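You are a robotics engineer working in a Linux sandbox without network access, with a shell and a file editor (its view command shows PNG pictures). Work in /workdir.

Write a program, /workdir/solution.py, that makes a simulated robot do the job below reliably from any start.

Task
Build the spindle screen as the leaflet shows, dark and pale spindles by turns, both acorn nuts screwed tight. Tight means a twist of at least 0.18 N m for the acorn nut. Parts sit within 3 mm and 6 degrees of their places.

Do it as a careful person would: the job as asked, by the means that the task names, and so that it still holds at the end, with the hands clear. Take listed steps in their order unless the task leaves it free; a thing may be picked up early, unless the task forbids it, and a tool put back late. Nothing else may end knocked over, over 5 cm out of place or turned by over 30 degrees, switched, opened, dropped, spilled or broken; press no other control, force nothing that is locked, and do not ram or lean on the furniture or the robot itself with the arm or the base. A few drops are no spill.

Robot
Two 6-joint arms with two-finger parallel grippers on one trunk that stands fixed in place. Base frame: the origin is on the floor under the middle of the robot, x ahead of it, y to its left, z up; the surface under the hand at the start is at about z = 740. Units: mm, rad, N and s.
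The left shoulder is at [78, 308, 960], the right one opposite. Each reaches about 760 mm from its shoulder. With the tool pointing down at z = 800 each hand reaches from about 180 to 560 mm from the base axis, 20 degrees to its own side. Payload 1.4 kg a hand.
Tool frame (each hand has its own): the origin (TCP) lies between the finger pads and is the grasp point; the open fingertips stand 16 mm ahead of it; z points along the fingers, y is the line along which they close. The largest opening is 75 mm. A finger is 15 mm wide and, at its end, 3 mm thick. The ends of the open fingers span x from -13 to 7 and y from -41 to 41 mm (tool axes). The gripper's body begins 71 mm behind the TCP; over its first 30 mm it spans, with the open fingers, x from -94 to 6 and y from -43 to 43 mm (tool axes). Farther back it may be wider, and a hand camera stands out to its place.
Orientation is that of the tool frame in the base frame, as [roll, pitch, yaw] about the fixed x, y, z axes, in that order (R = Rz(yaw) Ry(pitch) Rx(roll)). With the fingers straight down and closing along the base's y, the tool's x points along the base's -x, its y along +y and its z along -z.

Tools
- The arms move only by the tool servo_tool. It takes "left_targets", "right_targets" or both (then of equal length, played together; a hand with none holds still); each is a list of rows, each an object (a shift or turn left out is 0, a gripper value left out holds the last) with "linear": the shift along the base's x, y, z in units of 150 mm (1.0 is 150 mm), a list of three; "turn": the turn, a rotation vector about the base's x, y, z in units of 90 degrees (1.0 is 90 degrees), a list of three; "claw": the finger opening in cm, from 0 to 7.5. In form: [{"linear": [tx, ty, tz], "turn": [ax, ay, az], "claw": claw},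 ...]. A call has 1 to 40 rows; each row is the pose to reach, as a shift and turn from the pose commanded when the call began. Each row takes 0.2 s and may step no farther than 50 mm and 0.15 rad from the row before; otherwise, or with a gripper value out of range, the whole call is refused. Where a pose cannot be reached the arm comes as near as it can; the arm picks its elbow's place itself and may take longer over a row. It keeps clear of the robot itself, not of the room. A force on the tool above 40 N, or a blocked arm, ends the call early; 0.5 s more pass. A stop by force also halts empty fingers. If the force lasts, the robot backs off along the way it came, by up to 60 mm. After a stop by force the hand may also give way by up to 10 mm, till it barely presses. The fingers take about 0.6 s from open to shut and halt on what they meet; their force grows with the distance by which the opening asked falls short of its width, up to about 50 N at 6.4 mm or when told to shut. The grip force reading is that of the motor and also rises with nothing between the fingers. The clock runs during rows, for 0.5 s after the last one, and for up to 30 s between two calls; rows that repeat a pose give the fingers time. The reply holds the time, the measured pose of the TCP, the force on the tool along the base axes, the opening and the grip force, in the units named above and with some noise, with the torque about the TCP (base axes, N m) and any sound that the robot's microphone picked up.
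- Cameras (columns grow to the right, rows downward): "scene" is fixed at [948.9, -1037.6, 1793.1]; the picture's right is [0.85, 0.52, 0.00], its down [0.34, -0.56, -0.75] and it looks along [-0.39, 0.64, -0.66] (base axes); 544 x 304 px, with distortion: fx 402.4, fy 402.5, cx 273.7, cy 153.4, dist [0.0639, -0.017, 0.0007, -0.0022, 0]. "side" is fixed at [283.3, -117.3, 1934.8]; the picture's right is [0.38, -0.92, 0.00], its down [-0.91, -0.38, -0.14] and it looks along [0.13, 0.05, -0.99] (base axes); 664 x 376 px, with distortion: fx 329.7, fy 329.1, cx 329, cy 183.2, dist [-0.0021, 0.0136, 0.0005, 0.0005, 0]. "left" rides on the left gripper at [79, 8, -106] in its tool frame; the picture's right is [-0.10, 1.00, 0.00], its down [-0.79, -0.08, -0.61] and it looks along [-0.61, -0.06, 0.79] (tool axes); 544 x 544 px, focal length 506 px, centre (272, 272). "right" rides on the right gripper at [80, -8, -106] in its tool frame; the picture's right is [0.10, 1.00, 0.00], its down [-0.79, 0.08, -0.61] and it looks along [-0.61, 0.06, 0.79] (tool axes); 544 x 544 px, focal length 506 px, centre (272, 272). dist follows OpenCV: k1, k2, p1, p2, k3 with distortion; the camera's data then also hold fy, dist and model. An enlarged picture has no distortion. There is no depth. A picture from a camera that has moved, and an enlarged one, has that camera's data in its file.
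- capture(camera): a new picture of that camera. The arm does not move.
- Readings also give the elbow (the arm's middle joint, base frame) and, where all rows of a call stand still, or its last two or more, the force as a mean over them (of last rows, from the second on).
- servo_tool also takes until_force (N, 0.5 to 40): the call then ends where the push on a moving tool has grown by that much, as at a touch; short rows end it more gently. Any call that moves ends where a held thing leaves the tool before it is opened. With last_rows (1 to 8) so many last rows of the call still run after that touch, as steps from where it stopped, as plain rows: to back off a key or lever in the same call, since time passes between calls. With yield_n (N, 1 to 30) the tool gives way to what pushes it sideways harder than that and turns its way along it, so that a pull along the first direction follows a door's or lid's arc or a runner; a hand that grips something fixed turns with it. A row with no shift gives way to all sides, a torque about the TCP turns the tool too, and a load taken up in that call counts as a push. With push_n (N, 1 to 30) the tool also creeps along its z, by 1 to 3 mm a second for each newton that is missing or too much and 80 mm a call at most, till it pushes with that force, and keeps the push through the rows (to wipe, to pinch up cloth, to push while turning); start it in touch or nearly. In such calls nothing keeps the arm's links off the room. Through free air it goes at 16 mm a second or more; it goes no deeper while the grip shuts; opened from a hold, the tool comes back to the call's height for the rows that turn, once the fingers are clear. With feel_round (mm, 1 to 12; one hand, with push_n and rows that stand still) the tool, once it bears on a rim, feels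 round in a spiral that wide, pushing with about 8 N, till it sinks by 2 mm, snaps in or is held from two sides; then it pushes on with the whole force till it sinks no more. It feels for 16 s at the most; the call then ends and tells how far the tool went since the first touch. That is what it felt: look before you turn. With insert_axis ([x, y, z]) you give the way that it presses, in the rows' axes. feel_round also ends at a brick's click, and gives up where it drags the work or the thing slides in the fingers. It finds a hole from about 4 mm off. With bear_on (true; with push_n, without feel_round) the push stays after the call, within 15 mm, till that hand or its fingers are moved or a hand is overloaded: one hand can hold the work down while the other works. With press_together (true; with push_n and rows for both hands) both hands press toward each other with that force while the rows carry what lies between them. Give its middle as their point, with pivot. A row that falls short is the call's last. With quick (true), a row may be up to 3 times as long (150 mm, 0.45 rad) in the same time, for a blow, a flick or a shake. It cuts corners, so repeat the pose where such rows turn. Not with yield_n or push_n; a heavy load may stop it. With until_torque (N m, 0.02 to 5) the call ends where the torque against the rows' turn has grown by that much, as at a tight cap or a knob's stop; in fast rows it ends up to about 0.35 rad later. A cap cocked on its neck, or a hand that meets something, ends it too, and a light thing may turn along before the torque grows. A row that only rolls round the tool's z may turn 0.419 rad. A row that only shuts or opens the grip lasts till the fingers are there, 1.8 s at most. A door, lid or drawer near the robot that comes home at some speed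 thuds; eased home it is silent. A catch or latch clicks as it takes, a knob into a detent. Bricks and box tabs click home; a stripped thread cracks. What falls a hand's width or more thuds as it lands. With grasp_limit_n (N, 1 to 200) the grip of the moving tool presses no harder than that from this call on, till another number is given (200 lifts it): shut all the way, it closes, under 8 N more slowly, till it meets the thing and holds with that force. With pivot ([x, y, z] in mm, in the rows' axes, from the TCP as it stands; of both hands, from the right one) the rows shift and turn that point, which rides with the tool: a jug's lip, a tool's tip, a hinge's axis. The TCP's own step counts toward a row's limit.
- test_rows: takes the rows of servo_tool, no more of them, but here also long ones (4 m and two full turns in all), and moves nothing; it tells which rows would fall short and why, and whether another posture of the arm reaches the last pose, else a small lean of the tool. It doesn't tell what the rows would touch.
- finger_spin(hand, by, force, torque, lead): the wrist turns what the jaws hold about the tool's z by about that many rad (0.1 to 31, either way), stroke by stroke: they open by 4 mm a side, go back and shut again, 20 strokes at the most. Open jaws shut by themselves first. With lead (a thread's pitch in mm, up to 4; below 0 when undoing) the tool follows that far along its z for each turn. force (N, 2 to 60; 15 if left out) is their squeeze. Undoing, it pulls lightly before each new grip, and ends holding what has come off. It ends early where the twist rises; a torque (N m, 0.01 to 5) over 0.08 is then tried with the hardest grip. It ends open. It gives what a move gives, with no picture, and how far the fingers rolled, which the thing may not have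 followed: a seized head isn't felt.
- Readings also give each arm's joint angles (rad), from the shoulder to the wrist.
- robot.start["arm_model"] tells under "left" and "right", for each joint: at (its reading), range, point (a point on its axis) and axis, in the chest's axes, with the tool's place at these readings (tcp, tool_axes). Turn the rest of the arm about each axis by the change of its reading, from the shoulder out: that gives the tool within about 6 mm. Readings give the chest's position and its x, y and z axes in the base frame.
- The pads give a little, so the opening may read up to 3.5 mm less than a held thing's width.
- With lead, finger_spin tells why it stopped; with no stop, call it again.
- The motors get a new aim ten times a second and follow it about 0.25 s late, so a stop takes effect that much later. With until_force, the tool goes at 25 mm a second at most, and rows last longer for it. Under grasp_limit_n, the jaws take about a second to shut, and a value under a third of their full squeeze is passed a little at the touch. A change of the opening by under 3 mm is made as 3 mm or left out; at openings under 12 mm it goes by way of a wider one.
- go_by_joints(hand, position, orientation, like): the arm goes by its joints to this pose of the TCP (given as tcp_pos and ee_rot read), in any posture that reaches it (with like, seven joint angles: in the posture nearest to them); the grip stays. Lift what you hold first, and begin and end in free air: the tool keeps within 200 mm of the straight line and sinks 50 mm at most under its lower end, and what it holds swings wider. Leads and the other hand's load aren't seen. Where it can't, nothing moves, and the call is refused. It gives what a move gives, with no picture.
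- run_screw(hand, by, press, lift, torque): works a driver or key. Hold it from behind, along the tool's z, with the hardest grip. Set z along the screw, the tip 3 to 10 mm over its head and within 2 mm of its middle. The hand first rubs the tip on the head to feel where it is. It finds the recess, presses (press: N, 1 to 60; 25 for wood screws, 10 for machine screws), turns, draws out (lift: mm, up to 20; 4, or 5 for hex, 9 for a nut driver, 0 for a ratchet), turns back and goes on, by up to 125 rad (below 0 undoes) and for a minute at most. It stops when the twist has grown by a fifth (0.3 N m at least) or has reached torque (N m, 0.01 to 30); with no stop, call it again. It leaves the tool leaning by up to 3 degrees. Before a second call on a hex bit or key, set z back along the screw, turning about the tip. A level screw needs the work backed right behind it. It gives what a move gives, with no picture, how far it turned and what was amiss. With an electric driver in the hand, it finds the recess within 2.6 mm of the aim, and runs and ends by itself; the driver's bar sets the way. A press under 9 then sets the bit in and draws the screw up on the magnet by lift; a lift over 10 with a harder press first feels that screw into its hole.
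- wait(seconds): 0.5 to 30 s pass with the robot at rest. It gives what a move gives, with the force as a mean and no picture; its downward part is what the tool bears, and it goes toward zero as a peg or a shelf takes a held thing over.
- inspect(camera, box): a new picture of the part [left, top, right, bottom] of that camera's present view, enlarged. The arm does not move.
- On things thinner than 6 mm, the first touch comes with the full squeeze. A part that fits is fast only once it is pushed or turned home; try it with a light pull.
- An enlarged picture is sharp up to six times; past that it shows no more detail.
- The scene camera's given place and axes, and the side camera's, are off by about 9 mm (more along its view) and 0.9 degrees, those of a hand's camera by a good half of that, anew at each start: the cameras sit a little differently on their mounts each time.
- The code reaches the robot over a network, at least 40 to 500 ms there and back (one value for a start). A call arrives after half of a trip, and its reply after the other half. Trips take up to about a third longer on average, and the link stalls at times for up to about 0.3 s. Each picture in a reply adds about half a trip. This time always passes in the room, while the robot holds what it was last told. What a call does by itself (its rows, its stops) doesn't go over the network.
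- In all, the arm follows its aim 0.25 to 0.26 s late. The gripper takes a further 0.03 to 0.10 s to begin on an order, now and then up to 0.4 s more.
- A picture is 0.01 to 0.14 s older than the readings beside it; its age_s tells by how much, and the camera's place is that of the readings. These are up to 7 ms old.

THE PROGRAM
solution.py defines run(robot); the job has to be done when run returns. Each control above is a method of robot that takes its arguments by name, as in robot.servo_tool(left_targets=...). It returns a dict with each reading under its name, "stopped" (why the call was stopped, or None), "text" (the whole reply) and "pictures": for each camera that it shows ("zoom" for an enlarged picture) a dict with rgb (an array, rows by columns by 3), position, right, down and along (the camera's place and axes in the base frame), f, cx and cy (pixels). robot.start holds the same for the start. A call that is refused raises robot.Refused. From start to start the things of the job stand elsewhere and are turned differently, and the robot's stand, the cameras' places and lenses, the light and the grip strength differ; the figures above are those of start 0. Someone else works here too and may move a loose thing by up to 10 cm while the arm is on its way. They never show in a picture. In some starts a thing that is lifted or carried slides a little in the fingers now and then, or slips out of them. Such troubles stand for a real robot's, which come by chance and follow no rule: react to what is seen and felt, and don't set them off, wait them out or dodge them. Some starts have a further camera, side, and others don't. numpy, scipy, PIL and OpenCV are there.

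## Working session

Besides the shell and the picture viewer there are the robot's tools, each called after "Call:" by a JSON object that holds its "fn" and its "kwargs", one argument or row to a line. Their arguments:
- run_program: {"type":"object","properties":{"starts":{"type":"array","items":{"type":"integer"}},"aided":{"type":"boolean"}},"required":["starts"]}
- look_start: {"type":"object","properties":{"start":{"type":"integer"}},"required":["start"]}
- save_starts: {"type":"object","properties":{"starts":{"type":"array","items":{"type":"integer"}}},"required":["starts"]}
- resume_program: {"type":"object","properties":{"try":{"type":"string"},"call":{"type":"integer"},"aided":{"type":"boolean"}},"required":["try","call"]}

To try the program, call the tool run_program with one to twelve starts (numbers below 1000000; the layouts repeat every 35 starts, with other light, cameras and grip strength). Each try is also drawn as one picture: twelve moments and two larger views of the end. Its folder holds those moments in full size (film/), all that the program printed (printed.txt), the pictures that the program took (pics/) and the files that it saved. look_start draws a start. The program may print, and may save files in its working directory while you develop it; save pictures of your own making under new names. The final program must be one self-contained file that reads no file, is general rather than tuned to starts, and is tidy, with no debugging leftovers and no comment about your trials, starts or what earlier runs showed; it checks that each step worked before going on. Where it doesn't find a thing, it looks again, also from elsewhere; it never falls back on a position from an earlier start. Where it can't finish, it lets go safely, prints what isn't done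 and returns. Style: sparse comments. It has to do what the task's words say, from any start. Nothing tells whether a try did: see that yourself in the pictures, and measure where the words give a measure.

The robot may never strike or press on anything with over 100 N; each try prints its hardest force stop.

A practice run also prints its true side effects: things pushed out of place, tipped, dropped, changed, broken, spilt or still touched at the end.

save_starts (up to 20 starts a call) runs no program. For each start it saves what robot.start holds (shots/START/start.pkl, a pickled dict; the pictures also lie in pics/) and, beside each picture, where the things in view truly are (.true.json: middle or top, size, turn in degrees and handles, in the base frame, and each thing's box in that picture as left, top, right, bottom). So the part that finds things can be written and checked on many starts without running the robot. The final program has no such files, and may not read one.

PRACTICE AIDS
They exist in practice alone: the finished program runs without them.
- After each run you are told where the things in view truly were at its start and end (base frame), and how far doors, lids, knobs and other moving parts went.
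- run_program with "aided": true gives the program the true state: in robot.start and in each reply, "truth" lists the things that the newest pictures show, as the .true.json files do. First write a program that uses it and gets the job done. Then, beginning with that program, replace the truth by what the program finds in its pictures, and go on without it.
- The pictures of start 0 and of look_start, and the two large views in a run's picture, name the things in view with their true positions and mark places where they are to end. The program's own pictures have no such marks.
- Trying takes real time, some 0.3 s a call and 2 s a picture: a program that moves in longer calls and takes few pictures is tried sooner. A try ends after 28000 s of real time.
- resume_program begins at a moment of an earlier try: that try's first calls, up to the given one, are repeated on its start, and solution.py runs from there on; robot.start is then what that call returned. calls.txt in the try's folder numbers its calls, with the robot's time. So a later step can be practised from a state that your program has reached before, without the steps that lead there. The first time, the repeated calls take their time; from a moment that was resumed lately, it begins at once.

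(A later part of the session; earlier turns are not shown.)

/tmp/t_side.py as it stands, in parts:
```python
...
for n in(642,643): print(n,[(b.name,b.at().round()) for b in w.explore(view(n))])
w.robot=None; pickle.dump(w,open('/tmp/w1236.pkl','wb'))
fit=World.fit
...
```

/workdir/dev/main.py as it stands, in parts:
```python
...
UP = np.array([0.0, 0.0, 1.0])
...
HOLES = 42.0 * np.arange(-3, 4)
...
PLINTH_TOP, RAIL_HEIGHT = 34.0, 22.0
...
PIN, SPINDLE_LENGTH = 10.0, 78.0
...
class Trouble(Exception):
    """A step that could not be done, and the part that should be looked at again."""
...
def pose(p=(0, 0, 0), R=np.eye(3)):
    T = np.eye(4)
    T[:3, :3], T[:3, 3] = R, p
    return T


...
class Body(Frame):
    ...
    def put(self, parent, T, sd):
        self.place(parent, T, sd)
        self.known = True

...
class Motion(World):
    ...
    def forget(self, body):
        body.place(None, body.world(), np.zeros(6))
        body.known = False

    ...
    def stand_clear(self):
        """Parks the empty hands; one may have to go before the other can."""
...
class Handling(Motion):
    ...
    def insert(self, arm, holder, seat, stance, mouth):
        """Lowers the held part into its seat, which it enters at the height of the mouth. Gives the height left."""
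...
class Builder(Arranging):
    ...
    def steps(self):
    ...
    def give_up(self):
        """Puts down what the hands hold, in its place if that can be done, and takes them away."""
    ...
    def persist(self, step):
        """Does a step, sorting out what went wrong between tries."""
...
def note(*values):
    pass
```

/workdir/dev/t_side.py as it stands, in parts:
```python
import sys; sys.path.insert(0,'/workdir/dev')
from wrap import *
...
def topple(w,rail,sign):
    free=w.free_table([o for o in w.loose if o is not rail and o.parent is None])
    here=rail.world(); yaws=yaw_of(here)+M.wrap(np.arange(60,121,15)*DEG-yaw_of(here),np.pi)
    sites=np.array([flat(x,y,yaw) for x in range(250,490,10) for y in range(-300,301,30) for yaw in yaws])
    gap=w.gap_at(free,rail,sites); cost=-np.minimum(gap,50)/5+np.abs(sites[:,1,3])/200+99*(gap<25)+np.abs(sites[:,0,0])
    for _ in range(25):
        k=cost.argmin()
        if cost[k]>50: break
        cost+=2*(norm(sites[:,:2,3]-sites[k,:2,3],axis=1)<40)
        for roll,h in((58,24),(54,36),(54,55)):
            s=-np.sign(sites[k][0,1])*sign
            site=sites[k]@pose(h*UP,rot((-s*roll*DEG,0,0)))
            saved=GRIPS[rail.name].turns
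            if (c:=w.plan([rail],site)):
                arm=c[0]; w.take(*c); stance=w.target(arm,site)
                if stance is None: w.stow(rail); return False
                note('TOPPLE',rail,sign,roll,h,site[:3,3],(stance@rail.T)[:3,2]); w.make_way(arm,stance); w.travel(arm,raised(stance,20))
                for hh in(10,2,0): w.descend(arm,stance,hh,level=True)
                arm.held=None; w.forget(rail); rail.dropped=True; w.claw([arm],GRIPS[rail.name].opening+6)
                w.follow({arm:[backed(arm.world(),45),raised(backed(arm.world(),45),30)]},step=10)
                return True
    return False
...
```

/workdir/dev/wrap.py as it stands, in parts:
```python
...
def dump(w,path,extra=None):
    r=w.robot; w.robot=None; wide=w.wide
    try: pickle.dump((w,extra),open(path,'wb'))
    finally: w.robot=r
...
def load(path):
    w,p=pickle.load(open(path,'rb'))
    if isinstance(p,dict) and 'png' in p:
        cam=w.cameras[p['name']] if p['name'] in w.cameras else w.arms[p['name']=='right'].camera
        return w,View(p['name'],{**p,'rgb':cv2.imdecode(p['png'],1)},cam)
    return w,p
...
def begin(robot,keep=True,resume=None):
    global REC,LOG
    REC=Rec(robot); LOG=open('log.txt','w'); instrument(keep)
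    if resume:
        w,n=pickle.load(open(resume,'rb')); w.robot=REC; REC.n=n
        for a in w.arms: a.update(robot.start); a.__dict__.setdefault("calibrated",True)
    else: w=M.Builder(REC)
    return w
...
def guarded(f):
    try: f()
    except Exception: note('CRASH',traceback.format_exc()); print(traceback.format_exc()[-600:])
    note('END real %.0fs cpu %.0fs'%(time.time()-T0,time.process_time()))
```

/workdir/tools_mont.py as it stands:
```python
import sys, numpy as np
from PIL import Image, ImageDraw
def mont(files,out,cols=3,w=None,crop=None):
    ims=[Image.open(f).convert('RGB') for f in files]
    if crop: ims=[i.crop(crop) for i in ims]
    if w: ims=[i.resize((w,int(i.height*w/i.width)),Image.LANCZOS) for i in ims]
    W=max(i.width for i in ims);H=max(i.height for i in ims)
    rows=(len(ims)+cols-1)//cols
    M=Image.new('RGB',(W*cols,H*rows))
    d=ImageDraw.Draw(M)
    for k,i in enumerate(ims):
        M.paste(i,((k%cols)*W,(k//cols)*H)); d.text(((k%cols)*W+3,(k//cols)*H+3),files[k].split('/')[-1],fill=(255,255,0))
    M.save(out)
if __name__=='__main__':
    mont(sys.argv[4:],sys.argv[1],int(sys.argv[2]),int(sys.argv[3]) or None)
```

Call:
{"fn": "run_program", "kwargs": {
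  "starts": [1236,1225,1227,1239],
  "aided": true
}}

```text
start 1236: the program ran to its end; ended at 431 s after 210 calls; force stops 0; side effects: none; picture: runs/032_start1236/film.png
truly, at the start (base frame, mm): screen plinth middle [509.0, -23.0, 843.0], turned -92.0 degrees; bobbin spindle middle [488.0, -289.0, 789.0], turned -102.0 degrees; ball spindle middle [387.0, 366.0, 789.0], turned -106.0 degrees; bobbin spindle middle [477.0, -338.0, 789.0], turned -102.0 degrees; ball spindle middle [402.0, 413.0, 789.0], turned -106.0 degrees; ball spindle middle [373.0, 318.0, 789.0], turned -106.0 degrees; bobbin spindle middle [466.0, -387.0, 789.0], turned -102.0 degrees; ball spindle middle [359.0, 270.0, 789.0], turned -106.0 degrees; bobbin spindle middle [456.0, -436.0, 789.0], turned -102.0 degrees; ball spindle middle [447.0, 374.0, 789.0], turned -106.0 degrees; ball spindle middle [433.0, 326.0, 789.0], turned -106.0 degrees; bobbin spindle middle [526.0, -374.0, 789.0], turned -102.0 degrees; ball spindle middle [419.0, 278.0, 789.0], turned -106.0 degrees; bobbin spindle middle [515.0, -423.0, 789.0], turned -102.0 degrees; pierced rail middle [279.0, -60.0, 751.0], turned -78.0 degrees; inlaid rail middle [180.0, -16.0, 751.0], turned 93.0 degrees
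truly, at the end (base frame, mm): screen plinth middle [412.0, -12.0, 843.0], turned -90.0 degrees; bobbin spindle middle [488.0, -289.0, 789.0], turned -102.0 degrees; ball spindle middle [387.0, 366.0, 789.0], turned -106.0 degrees; bobbin spindle middle [477.0, -338.0, 789.0], turned -102.0 degrees; ball spindle middle [402.0, 413.0, 789.0], turned -106.0 degrees; ball spindle middle [373.0, 318.0, 789.0], turned -106.0 degrees; bobbin spindle middle [466.0, -387.0, 789.0], turned -102.0 degrees; ball spindle middle [359.0, 270.0, 789.0], turned -106.0 degrees; bobbin spindle middle [456.0, -436.0, 789.0], turned -102.0 degrees; ball spindle middle [447.0, 374.0, 789.0], turned -106.0 degrees; ball spindle middle [433.0, 326.0, 789.0], turned -106.0 degrees; bobbin spindle middle [526.0, -374.0, 789.0], turned -102.0 degrees; ball spindle middle [419.0, 278.0, 789.0], turned -106.0 degrees; bobbin spindle middle [515.0, -423.0, 789.0], turned -102.0 degrees; pierced rail middle [315.0, -139.0, 751.0], turned -90.0 degrees; inlaid rail middle [246.0, -1.0, 751.0], turned 93.0 degrees
Trouble: the pierced rail slipped out of the fingers.
Trouble: toppled.
Trouble: toppled.

start 1225: the program ran to its end; ended at 391 s after 177 calls; force stops 0; side effects: none; picture: runs/032_start1225/film.png
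truly, at the start (base frame, mm): screen plinth middle [563.0, -117.0, 843.0], turned -86.0 degrees; bobbin spindle middle [422.0, -375.0, 789.0], turned -90.0 degrees; bobbin spindle middle [422.0, -425.0, 789.0], turned -90.0 degrees; ball spindle middle [551.0, 330.0, 789.0], turned -98.0 degrees; bobbin spindle middle [423.0, -475.0, 789.0], turned -90.0 degrees; ball spindle middle [531.0, 182.0, 789.0], turned -98.0 degrees; bobbin spindle middle [423.0, -525.0, 789.0], turned -90.0 degrees; ball spindle middle [602.0, 298.0, 789.0], turned -98.0 degrees; ball spindle middle [596.0, 248.0, 789.0], turned -98.0 degrees; bobbin spindle middle [478.0, -449.0, 789.0], turned -90.0 degrees; ball spindle middle [589.0, 199.0, 789.0], turned -98.0 degrees; bobbin spindle middle [478.0, -499.0, 789.0], turned -90.0 degrees; pierced rail middle [446.0, -91.0, 751.0], turned -83.0 degrees; inlaid rail middle [342.0, -97.0, 751.0], turned -92.0 degrees; bobbin spindle middle [477.0, -399.0, 789.0], turned -90.0 degrees; acorn nut middle [388.0, 140.0, 756.0], turned -77.0 degrees
truly, at the end (base frame, mm): screen plinth middle [460.0, -112.0, 843.0], turned -80.0 degrees; bobbin spindle middle [422.0, -375.0, 789.0], turned -90.0 degrees; ball spindle middle [545.0, 281.0, 789.0], turned -98.0 degrees; bobbin spindle middle [422.0, -425.0, 789.0], turned -90.0 degrees; ball spindle middle [551.0, 330.0, 789.0], turned -98.0 degrees; ball spindle middle [538.0, 231.0, 789.0], turned -98.0 degrees; bobbin spindle middle [423.0, -475.0, 789.0], turned -90.0 degrees; ball spindle middle [531.0, 182.0, 789.0], turned -98.0 degrees; bobbin spindle middle [423.0, -525.0, 789.0], turned -90.0 degrees; ball spindle middle [602.0, 298.0, 789.0], turned -98.0 degrees; ball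 spindle middle [596.0, 248.0, 789.0], turned -98.0 degrees; bobbin spindle middle [478.0, -449.0, 789.0], turned -90.0 degrees; ball spindle middle [589.0, 199.0, 789.0], turned -98.0 degrees; bobbin spindle middle [478.0, -499.0, 789.0], turned -90.0 degrees; pierced rail middle [366.0, 359.0, 751.0], turned 66.0 degrees; inlaid rail middle [288.0, -61.0, 751.0], turned -91.0 degrees
Trouble: toppled.

start 1227: the program ran to its end; ended at 234 s after 109 calls; force stops 0; side effects: none; picture: runs/032_start1227/film.png
truly, at the start (base frame, mm): screen plinth middle [566.0, 10.0, 843.0], turned -96.0 degrees; bobbin spindle middle [493.0, -308.0, 789.0], turned -112.0 degrees; ball spindle middle [510.0, 366.0, 789.0], turned -71.0 degrees; bobbin spindle middle [474.0, -355.0, 789.0], turned -112.0 degrees; ball spindle middle [493.0, 413.0, 789.0], turned -71.0 degrees; ball spindle middle [526.0, 319.0, 789.0], turned -71.0 degrees; bobbin spindle middle [455.0, -401.0, 789.0], turned -112.0 degrees; ball spindle middle [543.0, 272.0, 789.0], turned -71.0 degrees; bobbin spindle middle [436.0, -447.0, 789.0], turned -112.0 degrees; ball spindle middle [553.0, 408.0, 789.0], turned -71.0 degrees; ball spindle middle [570.0, 361.0, 789.0], turned -71.0 degrees; bobbin spindle middle [516.0, -398.0, 789.0], turned -112.0 degrees; ball spindle middle [587.0, 314.0, 789.0], turned -71.0 degrees; bobbin spindle middle [497.0, -445.0, 789.0], turned -112.0 degrees; pierced rail middle [437.0, -11.0, 751.0], turned -91.0 degrees; inlaid rail middle [347.0, 50.0, 751.0], turned -89.0 degrees
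truly, at the end (base frame, mm): screen plinth middle [437.0, 14.0, 843.0], turned -90.0 degrees; bobbin spindle middle [493.0, -308.0, 789.0], turned -112.0 degrees; ball spindle middle [510.0, 366.0, 789.0], turned -71.0 degrees; bobbin spindle middle [474.0, -355.0, 789.0], turned -112.0 degrees; ball spindle middle [493.0, 413.0, 789.0], turned -71.0 degrees; ball spindle middle [526.0, 319.0, 789.0], turned -71.0 degrees; bobbin spindle middle [455.0, -401.0, 789.0], turned -112.0 degrees; ball spindle middle [543.0, 272.0, 789.0], turned -71.0 degrees; bobbin spindle middle [436.0, -447.0, 789.0], turned -112.0 degrees; ball spindle middle [553.0, 408.0, 789.0], turned -71.0 degrees; ball spindle middle [570.0, 361.0, 789.0], turned -71.0 degrees; bobbin spindle middle [516.0, -398.0, 789.0], turned -112.0 degrees; ball spindle middle [587.0, 314.0, 789.0], turned -71.0 degrees; bobbin spindle middle [497.0, -445.0, 789.0], turned -112.0 degrees; pierced rail middle [281.0, -61.0, 751.0], turned -90.0 degrees; inlaid rail middle [347.0, 50.0, 751.0], turned -89.0 degrees
Trouble: toppled.

start 1239: the program ran to its end; ended at 331 s after 141 calls; force stops 0; side effects: none; picture: runs/032_start1239/film.png
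truly, at the start (base frame, mm): screen plinth middle [508.0, -48.0, 843.0], turned -97.0 degrees; bobbin spindle middle [465.0, -335.0, 789.0], turned -51.0 degrees; ball spindle middle [507.0, 320.0, 789.0], turned -122.0 degrees; bobbin spindle middle [497.0, -374.0, 789.0], turned -51.0 degrees; ball spindle middle [533.0, 363.0, 789.0], turned -122.0 degrees; ball spindle middle [480.0, 278.0, 789.0], turned -122.0 degrees; bobbin spindle middle [529.0, -413.0, 789.0], turned -51.0 degrees; ball spindle middle [454.0, 236.0, 789.0], turned -122.0 degrees; bobbin spindle middle [560.0, -452.0, 789.0], turned -51.0 degrees; ball spindle middle [567.0, 313.0, 789.0], turned -122.0 degrees; ball spindle middle [540.0, 270.0, 789.0], turned -122.0 degrees; bobbin spindle middle [555.0, -359.0, 789.0], turned -51.0 degrees; ball spindle middle [514.0, 228.0, 789.0], turned -122.0 degrees; bobbin spindle middle [587.0, -397.0, 789.0], turned -51.0 degrees; pierced rail middle [386.0, 15.0, 751.0], turned -90.0 degrees; inlaid rail middle [293.0, -93.0, 751.0], turned -76.0 degrees
truly, at the end (base frame, mm): screen plinth middle [423.0, -64.0, 843.0], turned -80.0 degrees; bobbin spindle middle [465.0, -335.0, 789.0], turned -51.0 degrees; ball spindle middle [507.0, 320.0, 789.0], turned -122.0 degrees; bobbin spindle middle [497.0, -374.0, 789.0], turned -51.0 degrees; ball spindle middle [533.0, 363.0, 789.0], turned -122.0 degrees; ball spindle middle [480.0, 278.0, 789.0], turned -122.0 degrees; bobbin spindle middle [529.0, -413.0, 789.0], turned -51.0 degrees; ball spindle middle [454.0, 236.0, 789.0], turned -122.0 degrees; bobbin spindle middle [560.0, -452.0, 789.0], turned -51.0 degrees; ball spindle middle [567.0, 313.0, 789.0], turned -122.0 degrees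; ball spindle middle [540.0, 270.0, 789.0], turned -122.0 degrees; bobbin spindle middle [555.0, -359.0, 789.0], turned -51.0 degrees; ball spindle middle [514.0, 228.0, 789.0], turned -122.0 degrees; bobbin spindle middle [587.0, -397.0, 789.0], turned -51.0 degrees; pierced rail middle [268.0, 321.0, 751.0], turned 90.0 degrees; inlaid rail middle [269.0, -120.0, 751.0], turned 90.0 degrees
Trouble: toppled.
Trouble: toppled.
```

```bash
cd /workdir; cp dev/clean_030.py solution.py; for s in 1236 1225 1227 1239; do echo "#### $s"; grep -E "=====|TOPPLE|TRUTH|RESULT|SHOVE|shoved|now|lay|TROUBLE|GAVE|CRASH|FOUND|SOUND|!!" runs/032_start$s/log.txt | cut -c1-220; done
```

```text
#### 1236
[78 160s]    now [417.2 -12.4 740. ] 90.13
[78 160s] ===== inlaid rail 1
[93 191s] !! servo_tool stopped in row 5 (right hand): the held thing left the tool; the commanded pose is now the measured one ["right joints allow a turn about the tool's z of: [3.142, -1.047]", 'stopped in row 5 (righ
[94 193s] TROUBLE Trouble('the pierced rail slipped out of the fingers') 
[97 202s]       lay pierced rail False 1.02
[97 202s]       lay pierced rail True 0.54
[97 202s]       lay pierced rail True 0.48
[103 214s]       lay pierced rail False 1.03
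[103 214s] FOUND pierced rail [307.7 -87.6 740. ]
[126 245s] SHOVE right [50.  0. 15.] 6.64
[134 262s]    shoved [-4.7 -2.8  3.8]
[138 271s]    now [223.3 -14.6 740. ] 92.25 False
[155 310s] TOPPLE inlaid rail 1 54 55 [290. 300. 795.] [-0.8  0.2  0.6]
[166 339s] TRUTH {'name': 'inlaid rail', 'centre': [283.0, 299.0, 751.0], 'size': [380.0, 34.0, 22.0], 'yaw': -106.0, 'tilt': 0, 'foot_top_z': [740.0, 762.0]}
[166 339s] TROUBLE Trouble('toppled') 
[168 339s]       lay inlaid rail False 1.12
[168 339s]       lay inlaid rail True -0.22
[172 350s]       lay inlaid rail False 1.12
[172 350s]       lay inlaid rail True -0.03
[172 350s]       lay inlaid rail True 0.25
[172 350s] FOUND inlaid rail [289.5 297.8 740. ]
[172 350s] RESULT inlaid rail False [289.5 297.8 740. ]
[175 357s] TRUTH {'name': 'inlaid rail', 'centre': [283.0, 299.0, 751.0], 'size': [380.0, 34.0, 22.0], 'yaw': -106.0, 'tilt': 0, 'foot_top_z': [740.0, 762.0]}
[175 357s] ===== pierced rail 1
[175 357s] CANNOT TOPPLE
[175 357s] ===== inlaid rail -1
[187 376s] TOPPLE inlaid rail -1 54 36 [250.   0. 776.] [0.8 0.  0.6]
[200 409s] TRUTH {'name': 'inlaid rail', 'centre': [246.0, -1.0, 751.0], 'size': [380.0, 34.0, 22.0], 'yaw': 93.0, 'tilt': 0, 'foot_top_z': [740.0, 762.0]}
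[200 409s] TROUBLE Trouble('toppled') 
[201 409s]       lay inlaid rail False 0.64
[201 409s]       lay inlaid rail True -0.09
[206 421s]       lay inlaid rail False 1.04
[206 421s]       lay inlaid rail True -0.42
[206 421s]       lay inlaid rail True 0.08
[206 421s] FOUND inlaid rail [253.2  -1.4 740. ]
[206 421s] RESULT inlaid rail False [253.2  -1.4 740. ]
[210 431s] TRUTH {'name': 'inlaid rail', 'centre': [246.0, -1.0, 751.0], 'size': [380.0, 34.0, 22.0], 'yaw': 93.0, 'tilt': 0, 'foot_top_z': [740.0, 762.0]}
[210 431s] ===== pierced rail -1
[210 431s] CANNOT TOPPLE
#### 1225
[125 266s]    now [399.5 -58.  740. ] 89.79
[125 266s] ===== inlaid rail 1
[125 266s] CANNOT TOPPLE
[125 266s] ===== pierced rail 1
[125 266s] CANNOT TOPPLE
[125 266s] ===== inlaid rail -1
[141 290s] TOPPLE inlaid rail -1 54 36 [290. -60. 776.] [ 0.8 -0.   0.6]
[153 321s] TRUTH {'name': 'inlaid rail', 'centre': [288.0, -61.0, 751.0], 'size': [380.0, 34.0, 22.0], 'yaw': -91.0, 'tilt': 0, 'foot_top_z': [740.0, 762.0]}
[153 321s] TROUBLE Trouble('toppled') 
[167 362s]       lay inlaid rail False 1.10
[167 362s]       lay inlaid rail True -0.39
[167 362s]       lay inlaid rail True 0.32
[173 381s]       lay inlaid rail False 1.15
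[173 381s]       lay inlaid rail True 0.26
[173 381s] FOUND inlaid rail [289.9 -58.2 740. ]
[173 381s] RESULT inlaid rail False [289.9 -58.2 740. ]
[177 390s] TRUTH {'name': 'inlaid rail', 'centre': [288.0, -61.0, 751.0], 'size': [380.0, 34.0, 22.0], 'yaw': -91.0, 'tilt': 0, 'foot_top_z': [740.0, 762.0]}
[177 390s] ===== pierced rail -1
[177 390s] CANNOT TOPPLE
#### 1227
[73 163s]    now [430.8  13.4 740. ] 90.27
[73 163s] ===== inlaid rail 1
[73 163s] CANNOT TOPPLE
[73 163s] ===== pierced rail 1
[73 163s] CANNOT TOPPLE
[73 163s] ===== inlaid rail -1
[73 163s] CANNOT TOPPLE
[73 163s] ===== pierced rail -1
[85 180s] TOPPLE pierced rail -1 54 36 [280. -60. 776.] [0.8 0.  0.6]
[98 214s] TRUTH {'name': 'pierced rail', 'centre': [281.0, -61.0, 751.0], 'size': [370.0, 26.0, 22.0], 'yaw': -90.0, 'tilt': 0, 'foot_top_z': [740.0, 762.0]}
[98 214s] TROUBLE Trouble('toppled') 
[99 214s]       lay pierced rail False 0.82
[99 214s]       lay pierced rail True 0.62
[99 214s]       lay pierced rail True 0.60
[105 226s]       lay pierced rail False 1.03
[105 226s]       lay pierced rail True 0.44
[105 226s] FOUND pierced rail [275.3 -61.7 740. ]
[105 226s] RESULT pierced rail False [275.3 -61.7 740. ]
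[109 234s] TRUTH {'name': 'pierced rail', 'centre': [281.0, -61.0, 751.0], 'size': [370.0, 26.0, 22.0], 'yaw': -90.0, 'tilt': 0, 'foot_top_z': [740.0, 762.0]}
#### 1239
[76 195s]    now [407.4 -45.5 740. ] 95.26
[76 195s] ===== inlaid rail 1
[89 221s] TOPPLE inlaid rail 1 54 36 [ 320. -300.  776.] [-0.8 -0.2  0.6]
[99 246s] TRUTH {'name': 'inlaid rail', 'centre': [314.0, -297.0, 751.0], 'size': [380.0, 34.0, 22.0], 'yaw': 106.0, 'tilt': 0, 'foot_top_z': [740.0, 762.0]}
[99 246s] TROUBLE Trouble('toppled') 
[100 246s]       lay inlaid rail False 0.56
[100 246s]       lay inlaid rail True -0.15
[100 246s]       lay inlaid rail True 0.20
[105 257s]       lay inlaid rail False 1.12
[105 257s]       lay inlaid rail True -0.20
[105 257s]       lay inlaid rail True 0.14
[105 257s] FOUND inlaid rail [ 317.7 -297.5  740. ]
[105 257s] RESULT inlaid rail False [ 317.7 -297.5  740. ]
[108 264s] TRUTH {'name': 'inlaid rail', 'centre': [314.0, -297.0, 751.0], 'size': [380.0, 34.0, 22.0], 'yaw': 106.0, 'tilt': 0, 'foot_top_z': [740.0, 762.0]}
[108 264s] ===== pierced rail 1
[108 264s] CANNOT TOPPLE
[108 264s] ===== inlaid rail -1
[120 285s] TOPPLE inlaid rail -1 58 24 [ 280. -120.  764.] [ 0.8 -0.   0.5]
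[130 304s] TRUTH {'name': 'inlaid rail', 'centre': [269.0, -120.0, 751.0], 'size': [380.0, 34.0, 22.0], 'yaw': 90.0, 'tilt': 0, 'foot_top_z': [740.0, 762.0]}
[130 304s] TROUBLE Trouble('toppled') 
[131 304s]       lay inlaid rail False 0.68
[131 304s]       lay inlaid rail True -0.11
[131 304s]       lay inlaid rail True -0.16
[132 304s]       lay inlaid rail True -0.03
[132 304s]       lay inlaid rail True -0.26
[137 320s]       lay inlaid rail False 0.86
[137 320s]       lay inlaid rail True -0.29
[137 320s]       lay inlaid rail True 0.24
[137 320s] FOUND inlaid rail [ 272.8 -120.6  740. ]
[137 320s] RESULT inlaid rail False [ 272.8 -120.6  740. ]
[141 330s] TRUTH {'name': 'inlaid rail', 'centre': [269.0, -120.0, 751.0], 'size': [380.0, 34.0, 22.0], 'yaw': 90.0, 'tilt': 0, 'foot_top_z': [740.0, 762.0]}
[141 330s] ===== pierced rail -1
[141 330s] CANNOT TOPPLE
```

```bash
cd /workdir; grep -n inspect runs/030_start1236/calls.txt; sed -n 600,625p runs/030_start1236/calls.txt
sed -i 's/for roll,h in((58,24),(54,36),(54,55)):/for roll,h in((75,45),(70,40),(75,60),(66,45)):/' dev/t_side.py
cat > dev/t_side2.py <<'E'
import sys; sys.path.insert(0,'/workdir/dev')
import t_side
from wrap import *
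import main as M
def run(robot):
    t=robot.start['time']
    if t<600: return t_side.run(robot,resume='/workdir/runs/032_start%d/ck_02.pkl'%(1227 if t<180 else 1239))
    w,_=pickle.load(open('/tmp/w1236.pkl','rb')),0
    w.failures=0; w.forget(w.inlaid); w.inlaid.dropped=True
    pool={s:[b for b in w.spindles if s in b.name] for s in('dark','pale')}
    for holder,top,shades in((w.plinth,PLINTH_TOP,('dark','pale')),(w.pierced,RAIL_HEIGHT,('pale','dark'))):
        for k,x in enumerate(HOLES): pool[shades[k%2]].pop().put(holder,pose((x,0,top-PIN)),w.SEATED)
    pickle.dump((w,0),open('w.pkl','wb'))
    w=begin(robot,resume='w.pkl')
    for a in w.arms: a.command=a.reading
    def job():
        name,step=list(w.steps())[19]; S=[0]
        def first():
            S[0]+=1
            if S[0]==1: raise Trouble('slipped')
            step()
        try: w.persist(first)
        except Trouble as e: note('GAVE UP',name,e); w.give_up(); return
        w.stand_clear(); print('DONE')
    guarded(job)
E
cp dev/t_side2.py solution.py
```

```text
2:2 4.6 s inspect
3:3 14.8 s inspect
588:588 1040.9 s inspect
589:589 1043.9 s inspect
623:623 1136.4 s inspect
624:624 1138.9 s inspect
600 1078.0 s servo_tool
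601 1083.3 s servo_tool
602 1085.1 s servo_tool
603 1085.3 s capture
604 1086.9 s servo_tool
605 1087.0 s capture
606 1088.6 s servo_tool
607 1089.6 s servo_tool
608 1090.7 s servo_tool
609 1092.1 s servo_tool
610 1093.4 s servo_tool
611 1099.2 s servo_tool
612 1104.8 s servo_tool
613 1107.8 s servo_tool
614 1113.4 s servo_tool
615 1115.4 s servo_tool
616 1115.5 s capture
617 1122.5 s servo_tool
618 1124.5 s servo_tool
619 1130.0 s servo_tool
620 1133.9 s servo_tool
621 1135.6 s servo_tool
622 1135.7 s capture
623 1136.4 s inspect
624 1138.9 s inspect
625 1147.4 s servo_tool
```

Call:
{"fn": "resume_program", "kwargs": {
  "try": "030_start1236",
  "call": 587
}}

```text
start 1236: the program ran to its end; ended at 1179 s after 74 calls; force stops 0; side effects: none; picture: runs/033_start1236/film.png
truly, at the start (base frame, mm): screen plinth middle [509.0, -23.0, 843.0], turned -92.0 degrees; bobbin spindle middle [488.0, -289.0, 789.0], turned -102.0 degrees; ball spindle middle [387.0, 366.0, 789.0], turned -106.0 degrees; bobbin spindle middle [477.0, -338.0, 789.0], turned -102.0 degrees; ball spindle middle [402.0, 413.0, 789.0], turned -106.0 degrees; ball spindle middle [373.0, 318.0, 789.0], turned -106.0 degrees; bobbin spindle middle [466.0, -387.0, 789.0], turned -102.0 degrees; ball spindle middle [359.0, 270.0, 789.0], turned -106.0 degrees; bobbin spindle middle [456.0, -436.0, 789.0], turned -102.0 degrees; ball spindle middle [447.0, 374.0, 789.0], turned -106.0 degrees; ball spindle middle [433.0, 326.0, 789.0], turned -106.0 degrees; bobbin spindle middle [526.0, -374.0, 789.0], turned -102.0 degrees; ball spindle middle [419.0, 278.0, 789.0], turned -106.0 degrees; bobbin spindle middle [515.0, -423.0, 789.0], turned -102.0 degrees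; pierced rail middle [279.0, -60.0, 751.0], turned -78.0 degrees; inlaid rail middle [180.0, -16.0, 751.0], turned 93.0 degrees
truly, at the end (base frame, mm): screen plinth middle [415.0, -15.0, 843.0], turned -90.0 degrees; bobbin spindle middle [415.0, -15.0, 803.0], turned -29.0 degrees; ball spindle middle [415.0, -56.0, 803.0], turned -167.0 degrees; bobbin spindle middle [415.0, 27.0, 883.0], turned -48.0 degrees; ball spindle middle [415.0, 27.0, 803.0], turned -151.0 degrees; ball spindle middle [416.0, -141.0, 803.0], turned -163.0 degrees; bobbin spindle middle [415.0, -99.0, 803.0], turned -90.0 degrees; ball spindle middle [415.0, -99.0, 883.0], turned -180.0 degrees; bobbin spindle middle [415.0, -57.0, 883.0], turned -57.0 degrees; ball spindle middle [414.0, 69.0, 883.0], turned -124.0 degrees; ball spindle middle [414.0, -15.0, 883.0], turned -178.0 degrees; bobbin spindle middle [415.0, -141.0, 883.0], turned -45.0 degrees; ball spindle middle [414.0, 111.0, 803.0], turned -135.0 degrees; bobbin spindle middle [414.0, 70.0, 803.0], turned -15.0 degrees; pierced rail middle [414.0, -15.0, 843.0], turned -90.0 degrees; inlaid rail middle [415.0, -15.0, 923.0], turned 90.0 degrees
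Trouble: slipped.
DONE
```

Call:
{"fn": "resume_program", "kwargs": {
  "try": "032_start1227",
  "call": 73,
  "aided": true
}}

```text
start 1227: the program ran to its end; ended at 242 s after 40 calls; force stops 0; side effects: none; picture: runs/034_start1227/film.png
truly, at the start (base frame, mm): screen plinth middle [566.0, 10.0, 843.0], turned -96.0 degrees; bobbin spindle middle [493.0, -308.0, 789.0], turned -112.0 degrees; ball spindle middle [510.0, 366.0, 789.0], turned -71.0 degrees; bobbin spindle middle [474.0, -355.0, 789.0], turned -112.0 degrees; ball spindle middle [493.0, 413.0, 789.0], turned -71.0 degrees; ball spindle middle [526.0, 319.0, 789.0], turned -71.0 degrees; bobbin spindle middle [455.0, -401.0, 789.0], turned -112.0 degrees; ball spindle middle [543.0, 272.0, 789.0], turned -71.0 degrees; bobbin spindle middle [436.0, -447.0, 789.0], turned -112.0 degrees; ball spindle middle [553.0, 408.0, 789.0], turned -71.0 degrees; ball spindle middle [570.0, 361.0, 789.0], turned -71.0 degrees; bobbin spindle middle [516.0, -398.0, 789.0], turned -112.0 degrees; ball spindle middle [587.0, 314.0, 789.0], turned -71.0 degrees; bobbin spindle middle [497.0, -445.0, 789.0], turned -112.0 degrees; pierced rail middle [437.0, -11.0, 751.0], turned -91.0 degrees; inlaid rail middle [347.0, 50.0, 751.0], turned -89.0 degrees
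truly, at the end (base frame, mm): screen plinth middle [450.0, 16.0, 843.0], turned -87.0 degrees; bobbin spindle middle [493.0, -308.0, 789.0], turned -112.0 degrees; ball spindle middle [510.0, 366.0, 789.0], turned -71.0 degrees; bobbin spindle middle [474.0, -355.0, 789.0], turned -112.0 degrees; ball spindle middle [493.0, 413.0, 789.0], turned -71.0 degrees; ball spindle middle [526.0, 319.0, 789.0], turned -71.0 degrees; bobbin spindle middle [455.0, -401.0, 789.0], turned -112.0 degrees; ball spindle middle [543.0, 272.0, 789.0], turned -71.0 degrees; bobbin spindle middle [436.0, -447.0, 789.0], turned -112.0 degrees; ball spindle middle [553.0, 408.0, 789.0], turned -71.0 degrees; ball spindle middle [570.0, 361.0, 789.0], turned -71.0 degrees; bobbin spindle middle [516.0, -398.0, 789.0], turned -112.0 degrees; ball spindle middle [587.0, 314.0, 789.0], turned -71.0 degrees; bobbin spindle middle [497.0, -445.0, 789.0], turned -112.0 degrees; pierced rail middle [284.0, -61.0, 751.0], turned -92.0 degrees; inlaid rail middle [366.0, 56.0, 751.0], turned -93.0 degrees
Trouble: toppled.
```

```bash
cd /workdir; cp dev/clean_030.py solution.py; cut -c1-170 runs/033_start1236/log.txt | head -60; echo; cut -c1-190 runs/034_start1227/log.txt; python tools_mont.py /tmp/m.png 5 330 $(ls runs/033_start1236/ov/*.jpg | head -10) $(ls runs/034_start1227/ov/*.jpg | head -10)
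```

```text
[0 0s] TROUBLE Trouble('slipped') 
[0 0s] MISSING inlaid rail [263.8 -76.3 752.4]
[1 0s]       lay inlaid rail True 0.87
[1 0s]   pic 1 scene explore 2.4s jump 0.2 0.0 n 21 bad []
[2 0s]   pic 2 side explore 0.5s jump 1.2 0.1 n 15 bad []
[6 1053s]   pic 3 right study 0.1s jump 0.6 0.2 n 5 bad []
[7 1053s]       lay inlaid rail False 0.18
[7 1053s]       lay inlaid rail True 0.92
[7 1053s]       lay inlaid rail True -0.02
[7 1053s] FOUND inlaid rail [263.9 -76.  752.4]
[7 1053s] SHOVE right [-20.  45. -15.] 12.81
[10 1063s]   pic 4 right study 0.5s jump 1.0 0.3 n 4 bad []
[10 1063s] seen True 0.82 [ 0.2 -1.   0. ] [ 0.  0. -0.]
[12 1065s]   pic 5 right study 0.4s jump 0.2 0.1 n 3 bad []
[12 1065s] seen True 0.83 [ 0.3 -1.1  0. ] [ 0.  0. -0.]
[13 1067s] settled 1.19 [ 0.7 -0.3 -0.9] [-0.4  0.1  0.2]
[14 1070s]    shoved [-2.9 -0.8  1.5]
[18 1078s]   pic 6 right study 0.5s jump 0.9 0.1 n 7 bad []
[19 1078s]       lay inlaid rail False 0.91
[19 1078s]       lay inlaid rail True 0.25
[19 1078s]       lay inlaid rail True -0.28
[19 1078s]    now [274.6 -74.4 740. ] -80.89 False
[19 1078s] plan inlaid rail 8.18 ('left', [0.64, 0.0, -0.77, 21.0, -0.0, 21.0])
[26 1101s]   pic 7 left study 0.5s jump 0.7 0.2 n 4 bad []
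[26 1101s] seen True 1.14 [ 0.2 -1.8 -0. ] [ 0. -0. -0.]
[28 1103s]   pic 8 left study 0.5s jump 0.6 0.1 n 4 bad []
[28 1103s] seen True 1.08 [ 0.2 -1.9 -0. ] [ 0. -0. -0.]
[32 1108s] settled 1.17 [-0.2  1.1  0.3] [-0.1  0.2 -0. ]
[33 1109s] opening 33.60 [ 2.5 -2.1  2.7]
[34 1109s]   pic 9 left study 0.4s jump 0.8 0.2 n 3 bad []
[37 1114s] lifted [-1.2  0.2 22.9] [ 0.4  0.1 -0.1] [ 0.4 -0.6 -5. ] 33.60
[40 1121s]   pic 10 left study 0.4s jump 0.4 0.2 n 2 bad []
[43 1129s]   pic 11 right study 0.8s jump 1.5 0.1 n 19 bad []
[45 1134s]   pic 12 right study 0.5s jump 0.4 0.1 n 14 bad []
[45 1134s] in hand [ 2.2  0.  -2. ] [-0.2  0.   0.1] doubt 0.47
[46 1135s]    down 48.00 2.22 48.82 [-0.2  0.3  1.1]
[47 1136s]    down 43.00 2.06 42.86 [-1.4  1.6  0.5]
[48 1136s]   pic 13 left study 0.4s jump 0.0 0.1 n 2 bad []
[48 1136s] in hand [-0.  -0.   0.1] [ 0. -0.  0.] doubt 0.51
[49 1138s]    down 38.50 1.31 38.01 [ 1.4 -0.2  0.3]
[50 1139s]    down 38.00 1.83 37.90 [-5.6  4.6 -3.8]
[51 1140s]    down 37.50 1.05 37.39 [0.2 0.1 0.6]
[52 1141s]    push 0.62 34.43 [-0.2  0.4  0.9]
[53 1142s]    push 0.60 31.21 [ 1.8 -0.9  0.9]
[54 1143s]    push 0.66 29.11 [ 0.9 -0.2  0.8]
[55 1144s]    push 1.51 24.92 [ 1.8 -0.8  0.9]
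[56 1144s]   pic 14 left study 0.4s jump 0.2 0.1 n 2 bad []
[57 1144s]   pic 15 right study 0.2s jump 0.1 0.0 n 14 bad []
[57 1144s]    ends [197.5 196.5] [ 1.8 -0.8  0.9]
[58 1146s]    home 1.87 21.03 [-1.9  1.6 -0.8]
[59 1148s]    home 1.04 17.69 [ 1.  -0.4  1. ]
[60 1148s]    home 0.94 13.91 [-3.4  2.1 -1.3]
[61 1150s]    home 0.47 11.32 [ 0.  -0.2  0.6]
[62 1151s]    home 1.23 6.93 [-0.3  0.   0.5]
[63 1152s]    home 1.11 2.74 [ 0.  -0.8  0.7]
[64 1153s]    home 0.90 0.45 [0.6 0.7 0. ]
[64 1153s]    left 0.45
[68 1158s]   pic 16 right study 0.7s jump 0.3 0.1 n 17 bad []
[72 1172s]   pic 17 right study 0.2s jump 0.3 0.2 n 14 bad []
[72 1172s] lies 0.45 [True, True] [-0.4 -0.3  0.1] [-0.6 -0.   0.1]

[73 0s] ===== inlaid rail 1
[73 0s] CANNOT TOPPLE
[73 0s] ===== pierced rail 1
[73 0s] plan pierced rail -99 None
[73 0s] plan pierced rail -99 None
[73 0s] plan pierced rail -99 None
[73 0s] plan pierced rail -99 None
[73 0s] plan pierced rail -99 None
[73 0s] plan pierced rail -99 None
[73 0s] plan pierced rail -99 None
[73 0s] plan pierced rail -99 None
[73 0s] plan pierced rail -99 None
[73 0s] plan pierced rail -99 None
[73 0s] plan pierced rail -99 None
[73 0s] plan pierced rail -99 None
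[73 0s] plan pierced rail -99 None
[73 0s] plan pierced rail -99 None
[73 0s] plan pierced rail -99 None
[73 0s] plan pierced rail -99 None
[73 0s] plan pierced rail -99 None
[73 0s] plan pierced rail -99 None
[73 0s] plan pierced rail -99 None
[73 0s] plan pierced rail -99 None
[73 0s] plan pierced rail -99 None
[73 0s] plan pierced rail -99 None
[73 0s] plan pierced rail -99 None
[73 0s] plan pierced rail -99 None
[73 0s] plan pierced rail -99 None
[73 0s] plan pierced rail -99 None
[73 0s] plan pierced rail -99 None
[73 0s] plan pierced rail -99 None
[73 0s] plan pierced rail -99 None
[73 0s] plan pierced rail -99 None
[73 0s] plan pierced rail -99 None
[73 0s] plan pierced rail -99 None
[73 0s] plan pierced rail -99 None
[73 0s] plan pierced rail -99 None
[73 0s] plan pierced rail -99 None
[73 0s] plan pierced rail -99 None
[73 0s] plan pierced rail -99 None
[73 0s] plan pierced rail -99 None
[73 0s] plan pierced rail -99 None
[73 0s] plan pierced rail -99 None
[73 0s] plan pierced rail -99 None
[73 0s] plan pierced rail -99 None
[73 0s] plan pierced rail -99 None
[73 0s] plan pierced rail -99 None
[73 0s] plan pierced rail -99 None
[73 0s] plan pierced rail -99 None
[73 0s] plan pierced rail -99 None
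[73 0s] plan pierced rail -99 None
[73 0s] plan pierced rail -99 None
[73 0s] plan pierced rail -99 None
[73 0s] plan pierced rail -99 None
[73 0s] plan pierced rail -99 None
[73 0s] plan pierced rail -99 None
[73 0s] plan pierced rail -99 None
[73 0s] plan pierced rail -99 None
[73 0s] plan pierced rail -99 None
[73 0s] plan pierced rail -99 None
[73 0s] plan pierced rail -99 None
[73 0s] plan pierced rail -99 None
[73 0s] plan pierced rail -99 None
[73 0s] plan pierced rail -99 None
[73 0s] plan pierced rail -99 None
[73 0s] plan pierced rail -99 None
[73 0s] plan pierced rail -99 None
[73 0s] plan pierced rail -99 None
[73 0s] plan pierced rail -99 None
[73 0s] plan pierced rail -99 None
[73 0s] plan pierced rail -99 None
[73 0s] plan pierced rail -99 None
[73 0s] plan pierced rail -99 None
[73 0s] plan pierced rail -99 None
[73 0s] plan pierced rail -99 None
[73 0s] plan pierced rail -99 None
[73 0s] plan pierced rail -99 None
[73 0s] plan pierced rail -99 None
[73 0s] plan pierced rail -99 None
[73 0s] plan pierced rail -99 None
[73 0s] plan pierced rail -99 None
[73 0s] plan pierced rail -99 None
[73 0s] plan pierced rail -99 None
[73 0s] plan pierced rail -99 None
[73 0s] plan pierced rail -99 None
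[73 0s] plan pierced rail -99 None
[73 0s] plan pierced rail -99 None
[73 0s] plan pierced rail -99 None
[73 0s] plan pierced rail -99 None
[73 0s] plan pierced rail -99 None
[73 0s] plan pierced rail -99 None
[73 0s] plan pierced rail -99 None
[73 0s] plan pierced rail -99 None
[73 0s] plan pierced rail -99 None
[73 0s] plan pierced rail -99 None
[73 0s] plan pierced rail -99 None
[73 0s] plan pierced rail -99 None
[73 0s] plan pierced rail -99 None
[73 0s] plan pierced rail -99 None
[73 0s] plan pierced rail -99 None
[73 0s] plan pierced rail -99 None
[73 0s] plan pierced rail -99 None
[73 0s] plan pierced rail -99 None
[73 0s] CANNOT TOPPLE
[73 0s] ===== inlaid rail -1
[73 0s] CANNOT TOPPLE
[73 0s] ===== pierced rail -1
[73 0s] plan pierced rail -99 None
[73 0s] plan pierced rail -99 None
[73 0s] plan pierced rail 9.28 ('left', [-0.77, 0.0, -0.64, 0.0, 0.0, 21.0])
[76 170s]   pic 1 left study 0.6s jump 1.7 0.3 n 11 bad []
[76 170s] seen True 0.35 [ 0.  -0.1  0. ] [-0. -0. -0.]
[78 172s]   pic 2 left study 0.6s jump 0.5 0.1 n 10 bad []
[78 172s] seen True 0.34 [-0.  -0.1  0. ] [-0. -0. -0.]
[84 179s] settled 3.14 [-1.2 -2.5  1.4] [-1.  -0.2 -1.2]
[85 180s] opening 25.80 [-2.8  3.6 21.6]
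[86 180s]   pic 3 left study 0.8s jump 1.0 0.1 n 11 bad ['pale spindle', 'pale spindle']
[89 184s] lifted [-0.5 -3.9 24.6] [-3.8 -1.  -3.7] [ 1.6 -3.  -3.7] 25.80
[89 184s] TOPPLE pierced rail -1 75 60 [280. -60. 800.] [1.  0.  0.3]
[93 199s]    down 10 2.57 9.37 [ 0.4 -0.3 -0.2]
[94 200s]    down 2 1.10 2.33 [-2.9  2.1  1.2]
[95 201s]    down 0 0.28 0.09 [-6.1  0.4  1.2]
[102 219s] TRUTH {'name': 'pierced rail', 'centre': [284.0, -61.0, 751.0], 'size': [370.0, 26.0, 22.0], 'yaw': -92.0, 'tilt': 0, 'foot_top_z': [740.0, 762.0]}
[102 219s] CHECKPOINT t3 102
[102 219s] TROUBLE Trouble('toppled') 
[102 219s] MISSING pierced rail [279.7 -59.9 800.1]
[103 219s]       lay pierced rail False 0.83
[103 219s]       lay pierced rail True 0.65
[103 219s]       lay pierced rail True 0.62
[103 219s]   pic 4 scene explore 4.7s jump 2.7 0.1 n 20 bad []
[104 219s]   pic 5 side explore 0.7s jump 1.0 0.1 n 17 bad []
[108 234s]   pic 6 right study 0.1s jump 0.8 0.2 n 3 bad []
[109 234s]       lay pierced rail False 1.03
[109 234s]       lay pierced rail True 0.42
[109 234s] FOUND pierced rail [278.  -62.1 740. ]
[109 234s] RESULT pierced rail False [278.  -62.1 740. ]
[113 242s] TRUTH {'name': 'pierced rail', 'centre': [284.0, -61.0, 751.0], 'size': [370.0, 26.0, 22.0], 'yaw': -92.0, 'tilt': 0, 'foot_top_z': [740.0, 762.0]}
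[113 242s] END real 232s cpu 12s
```

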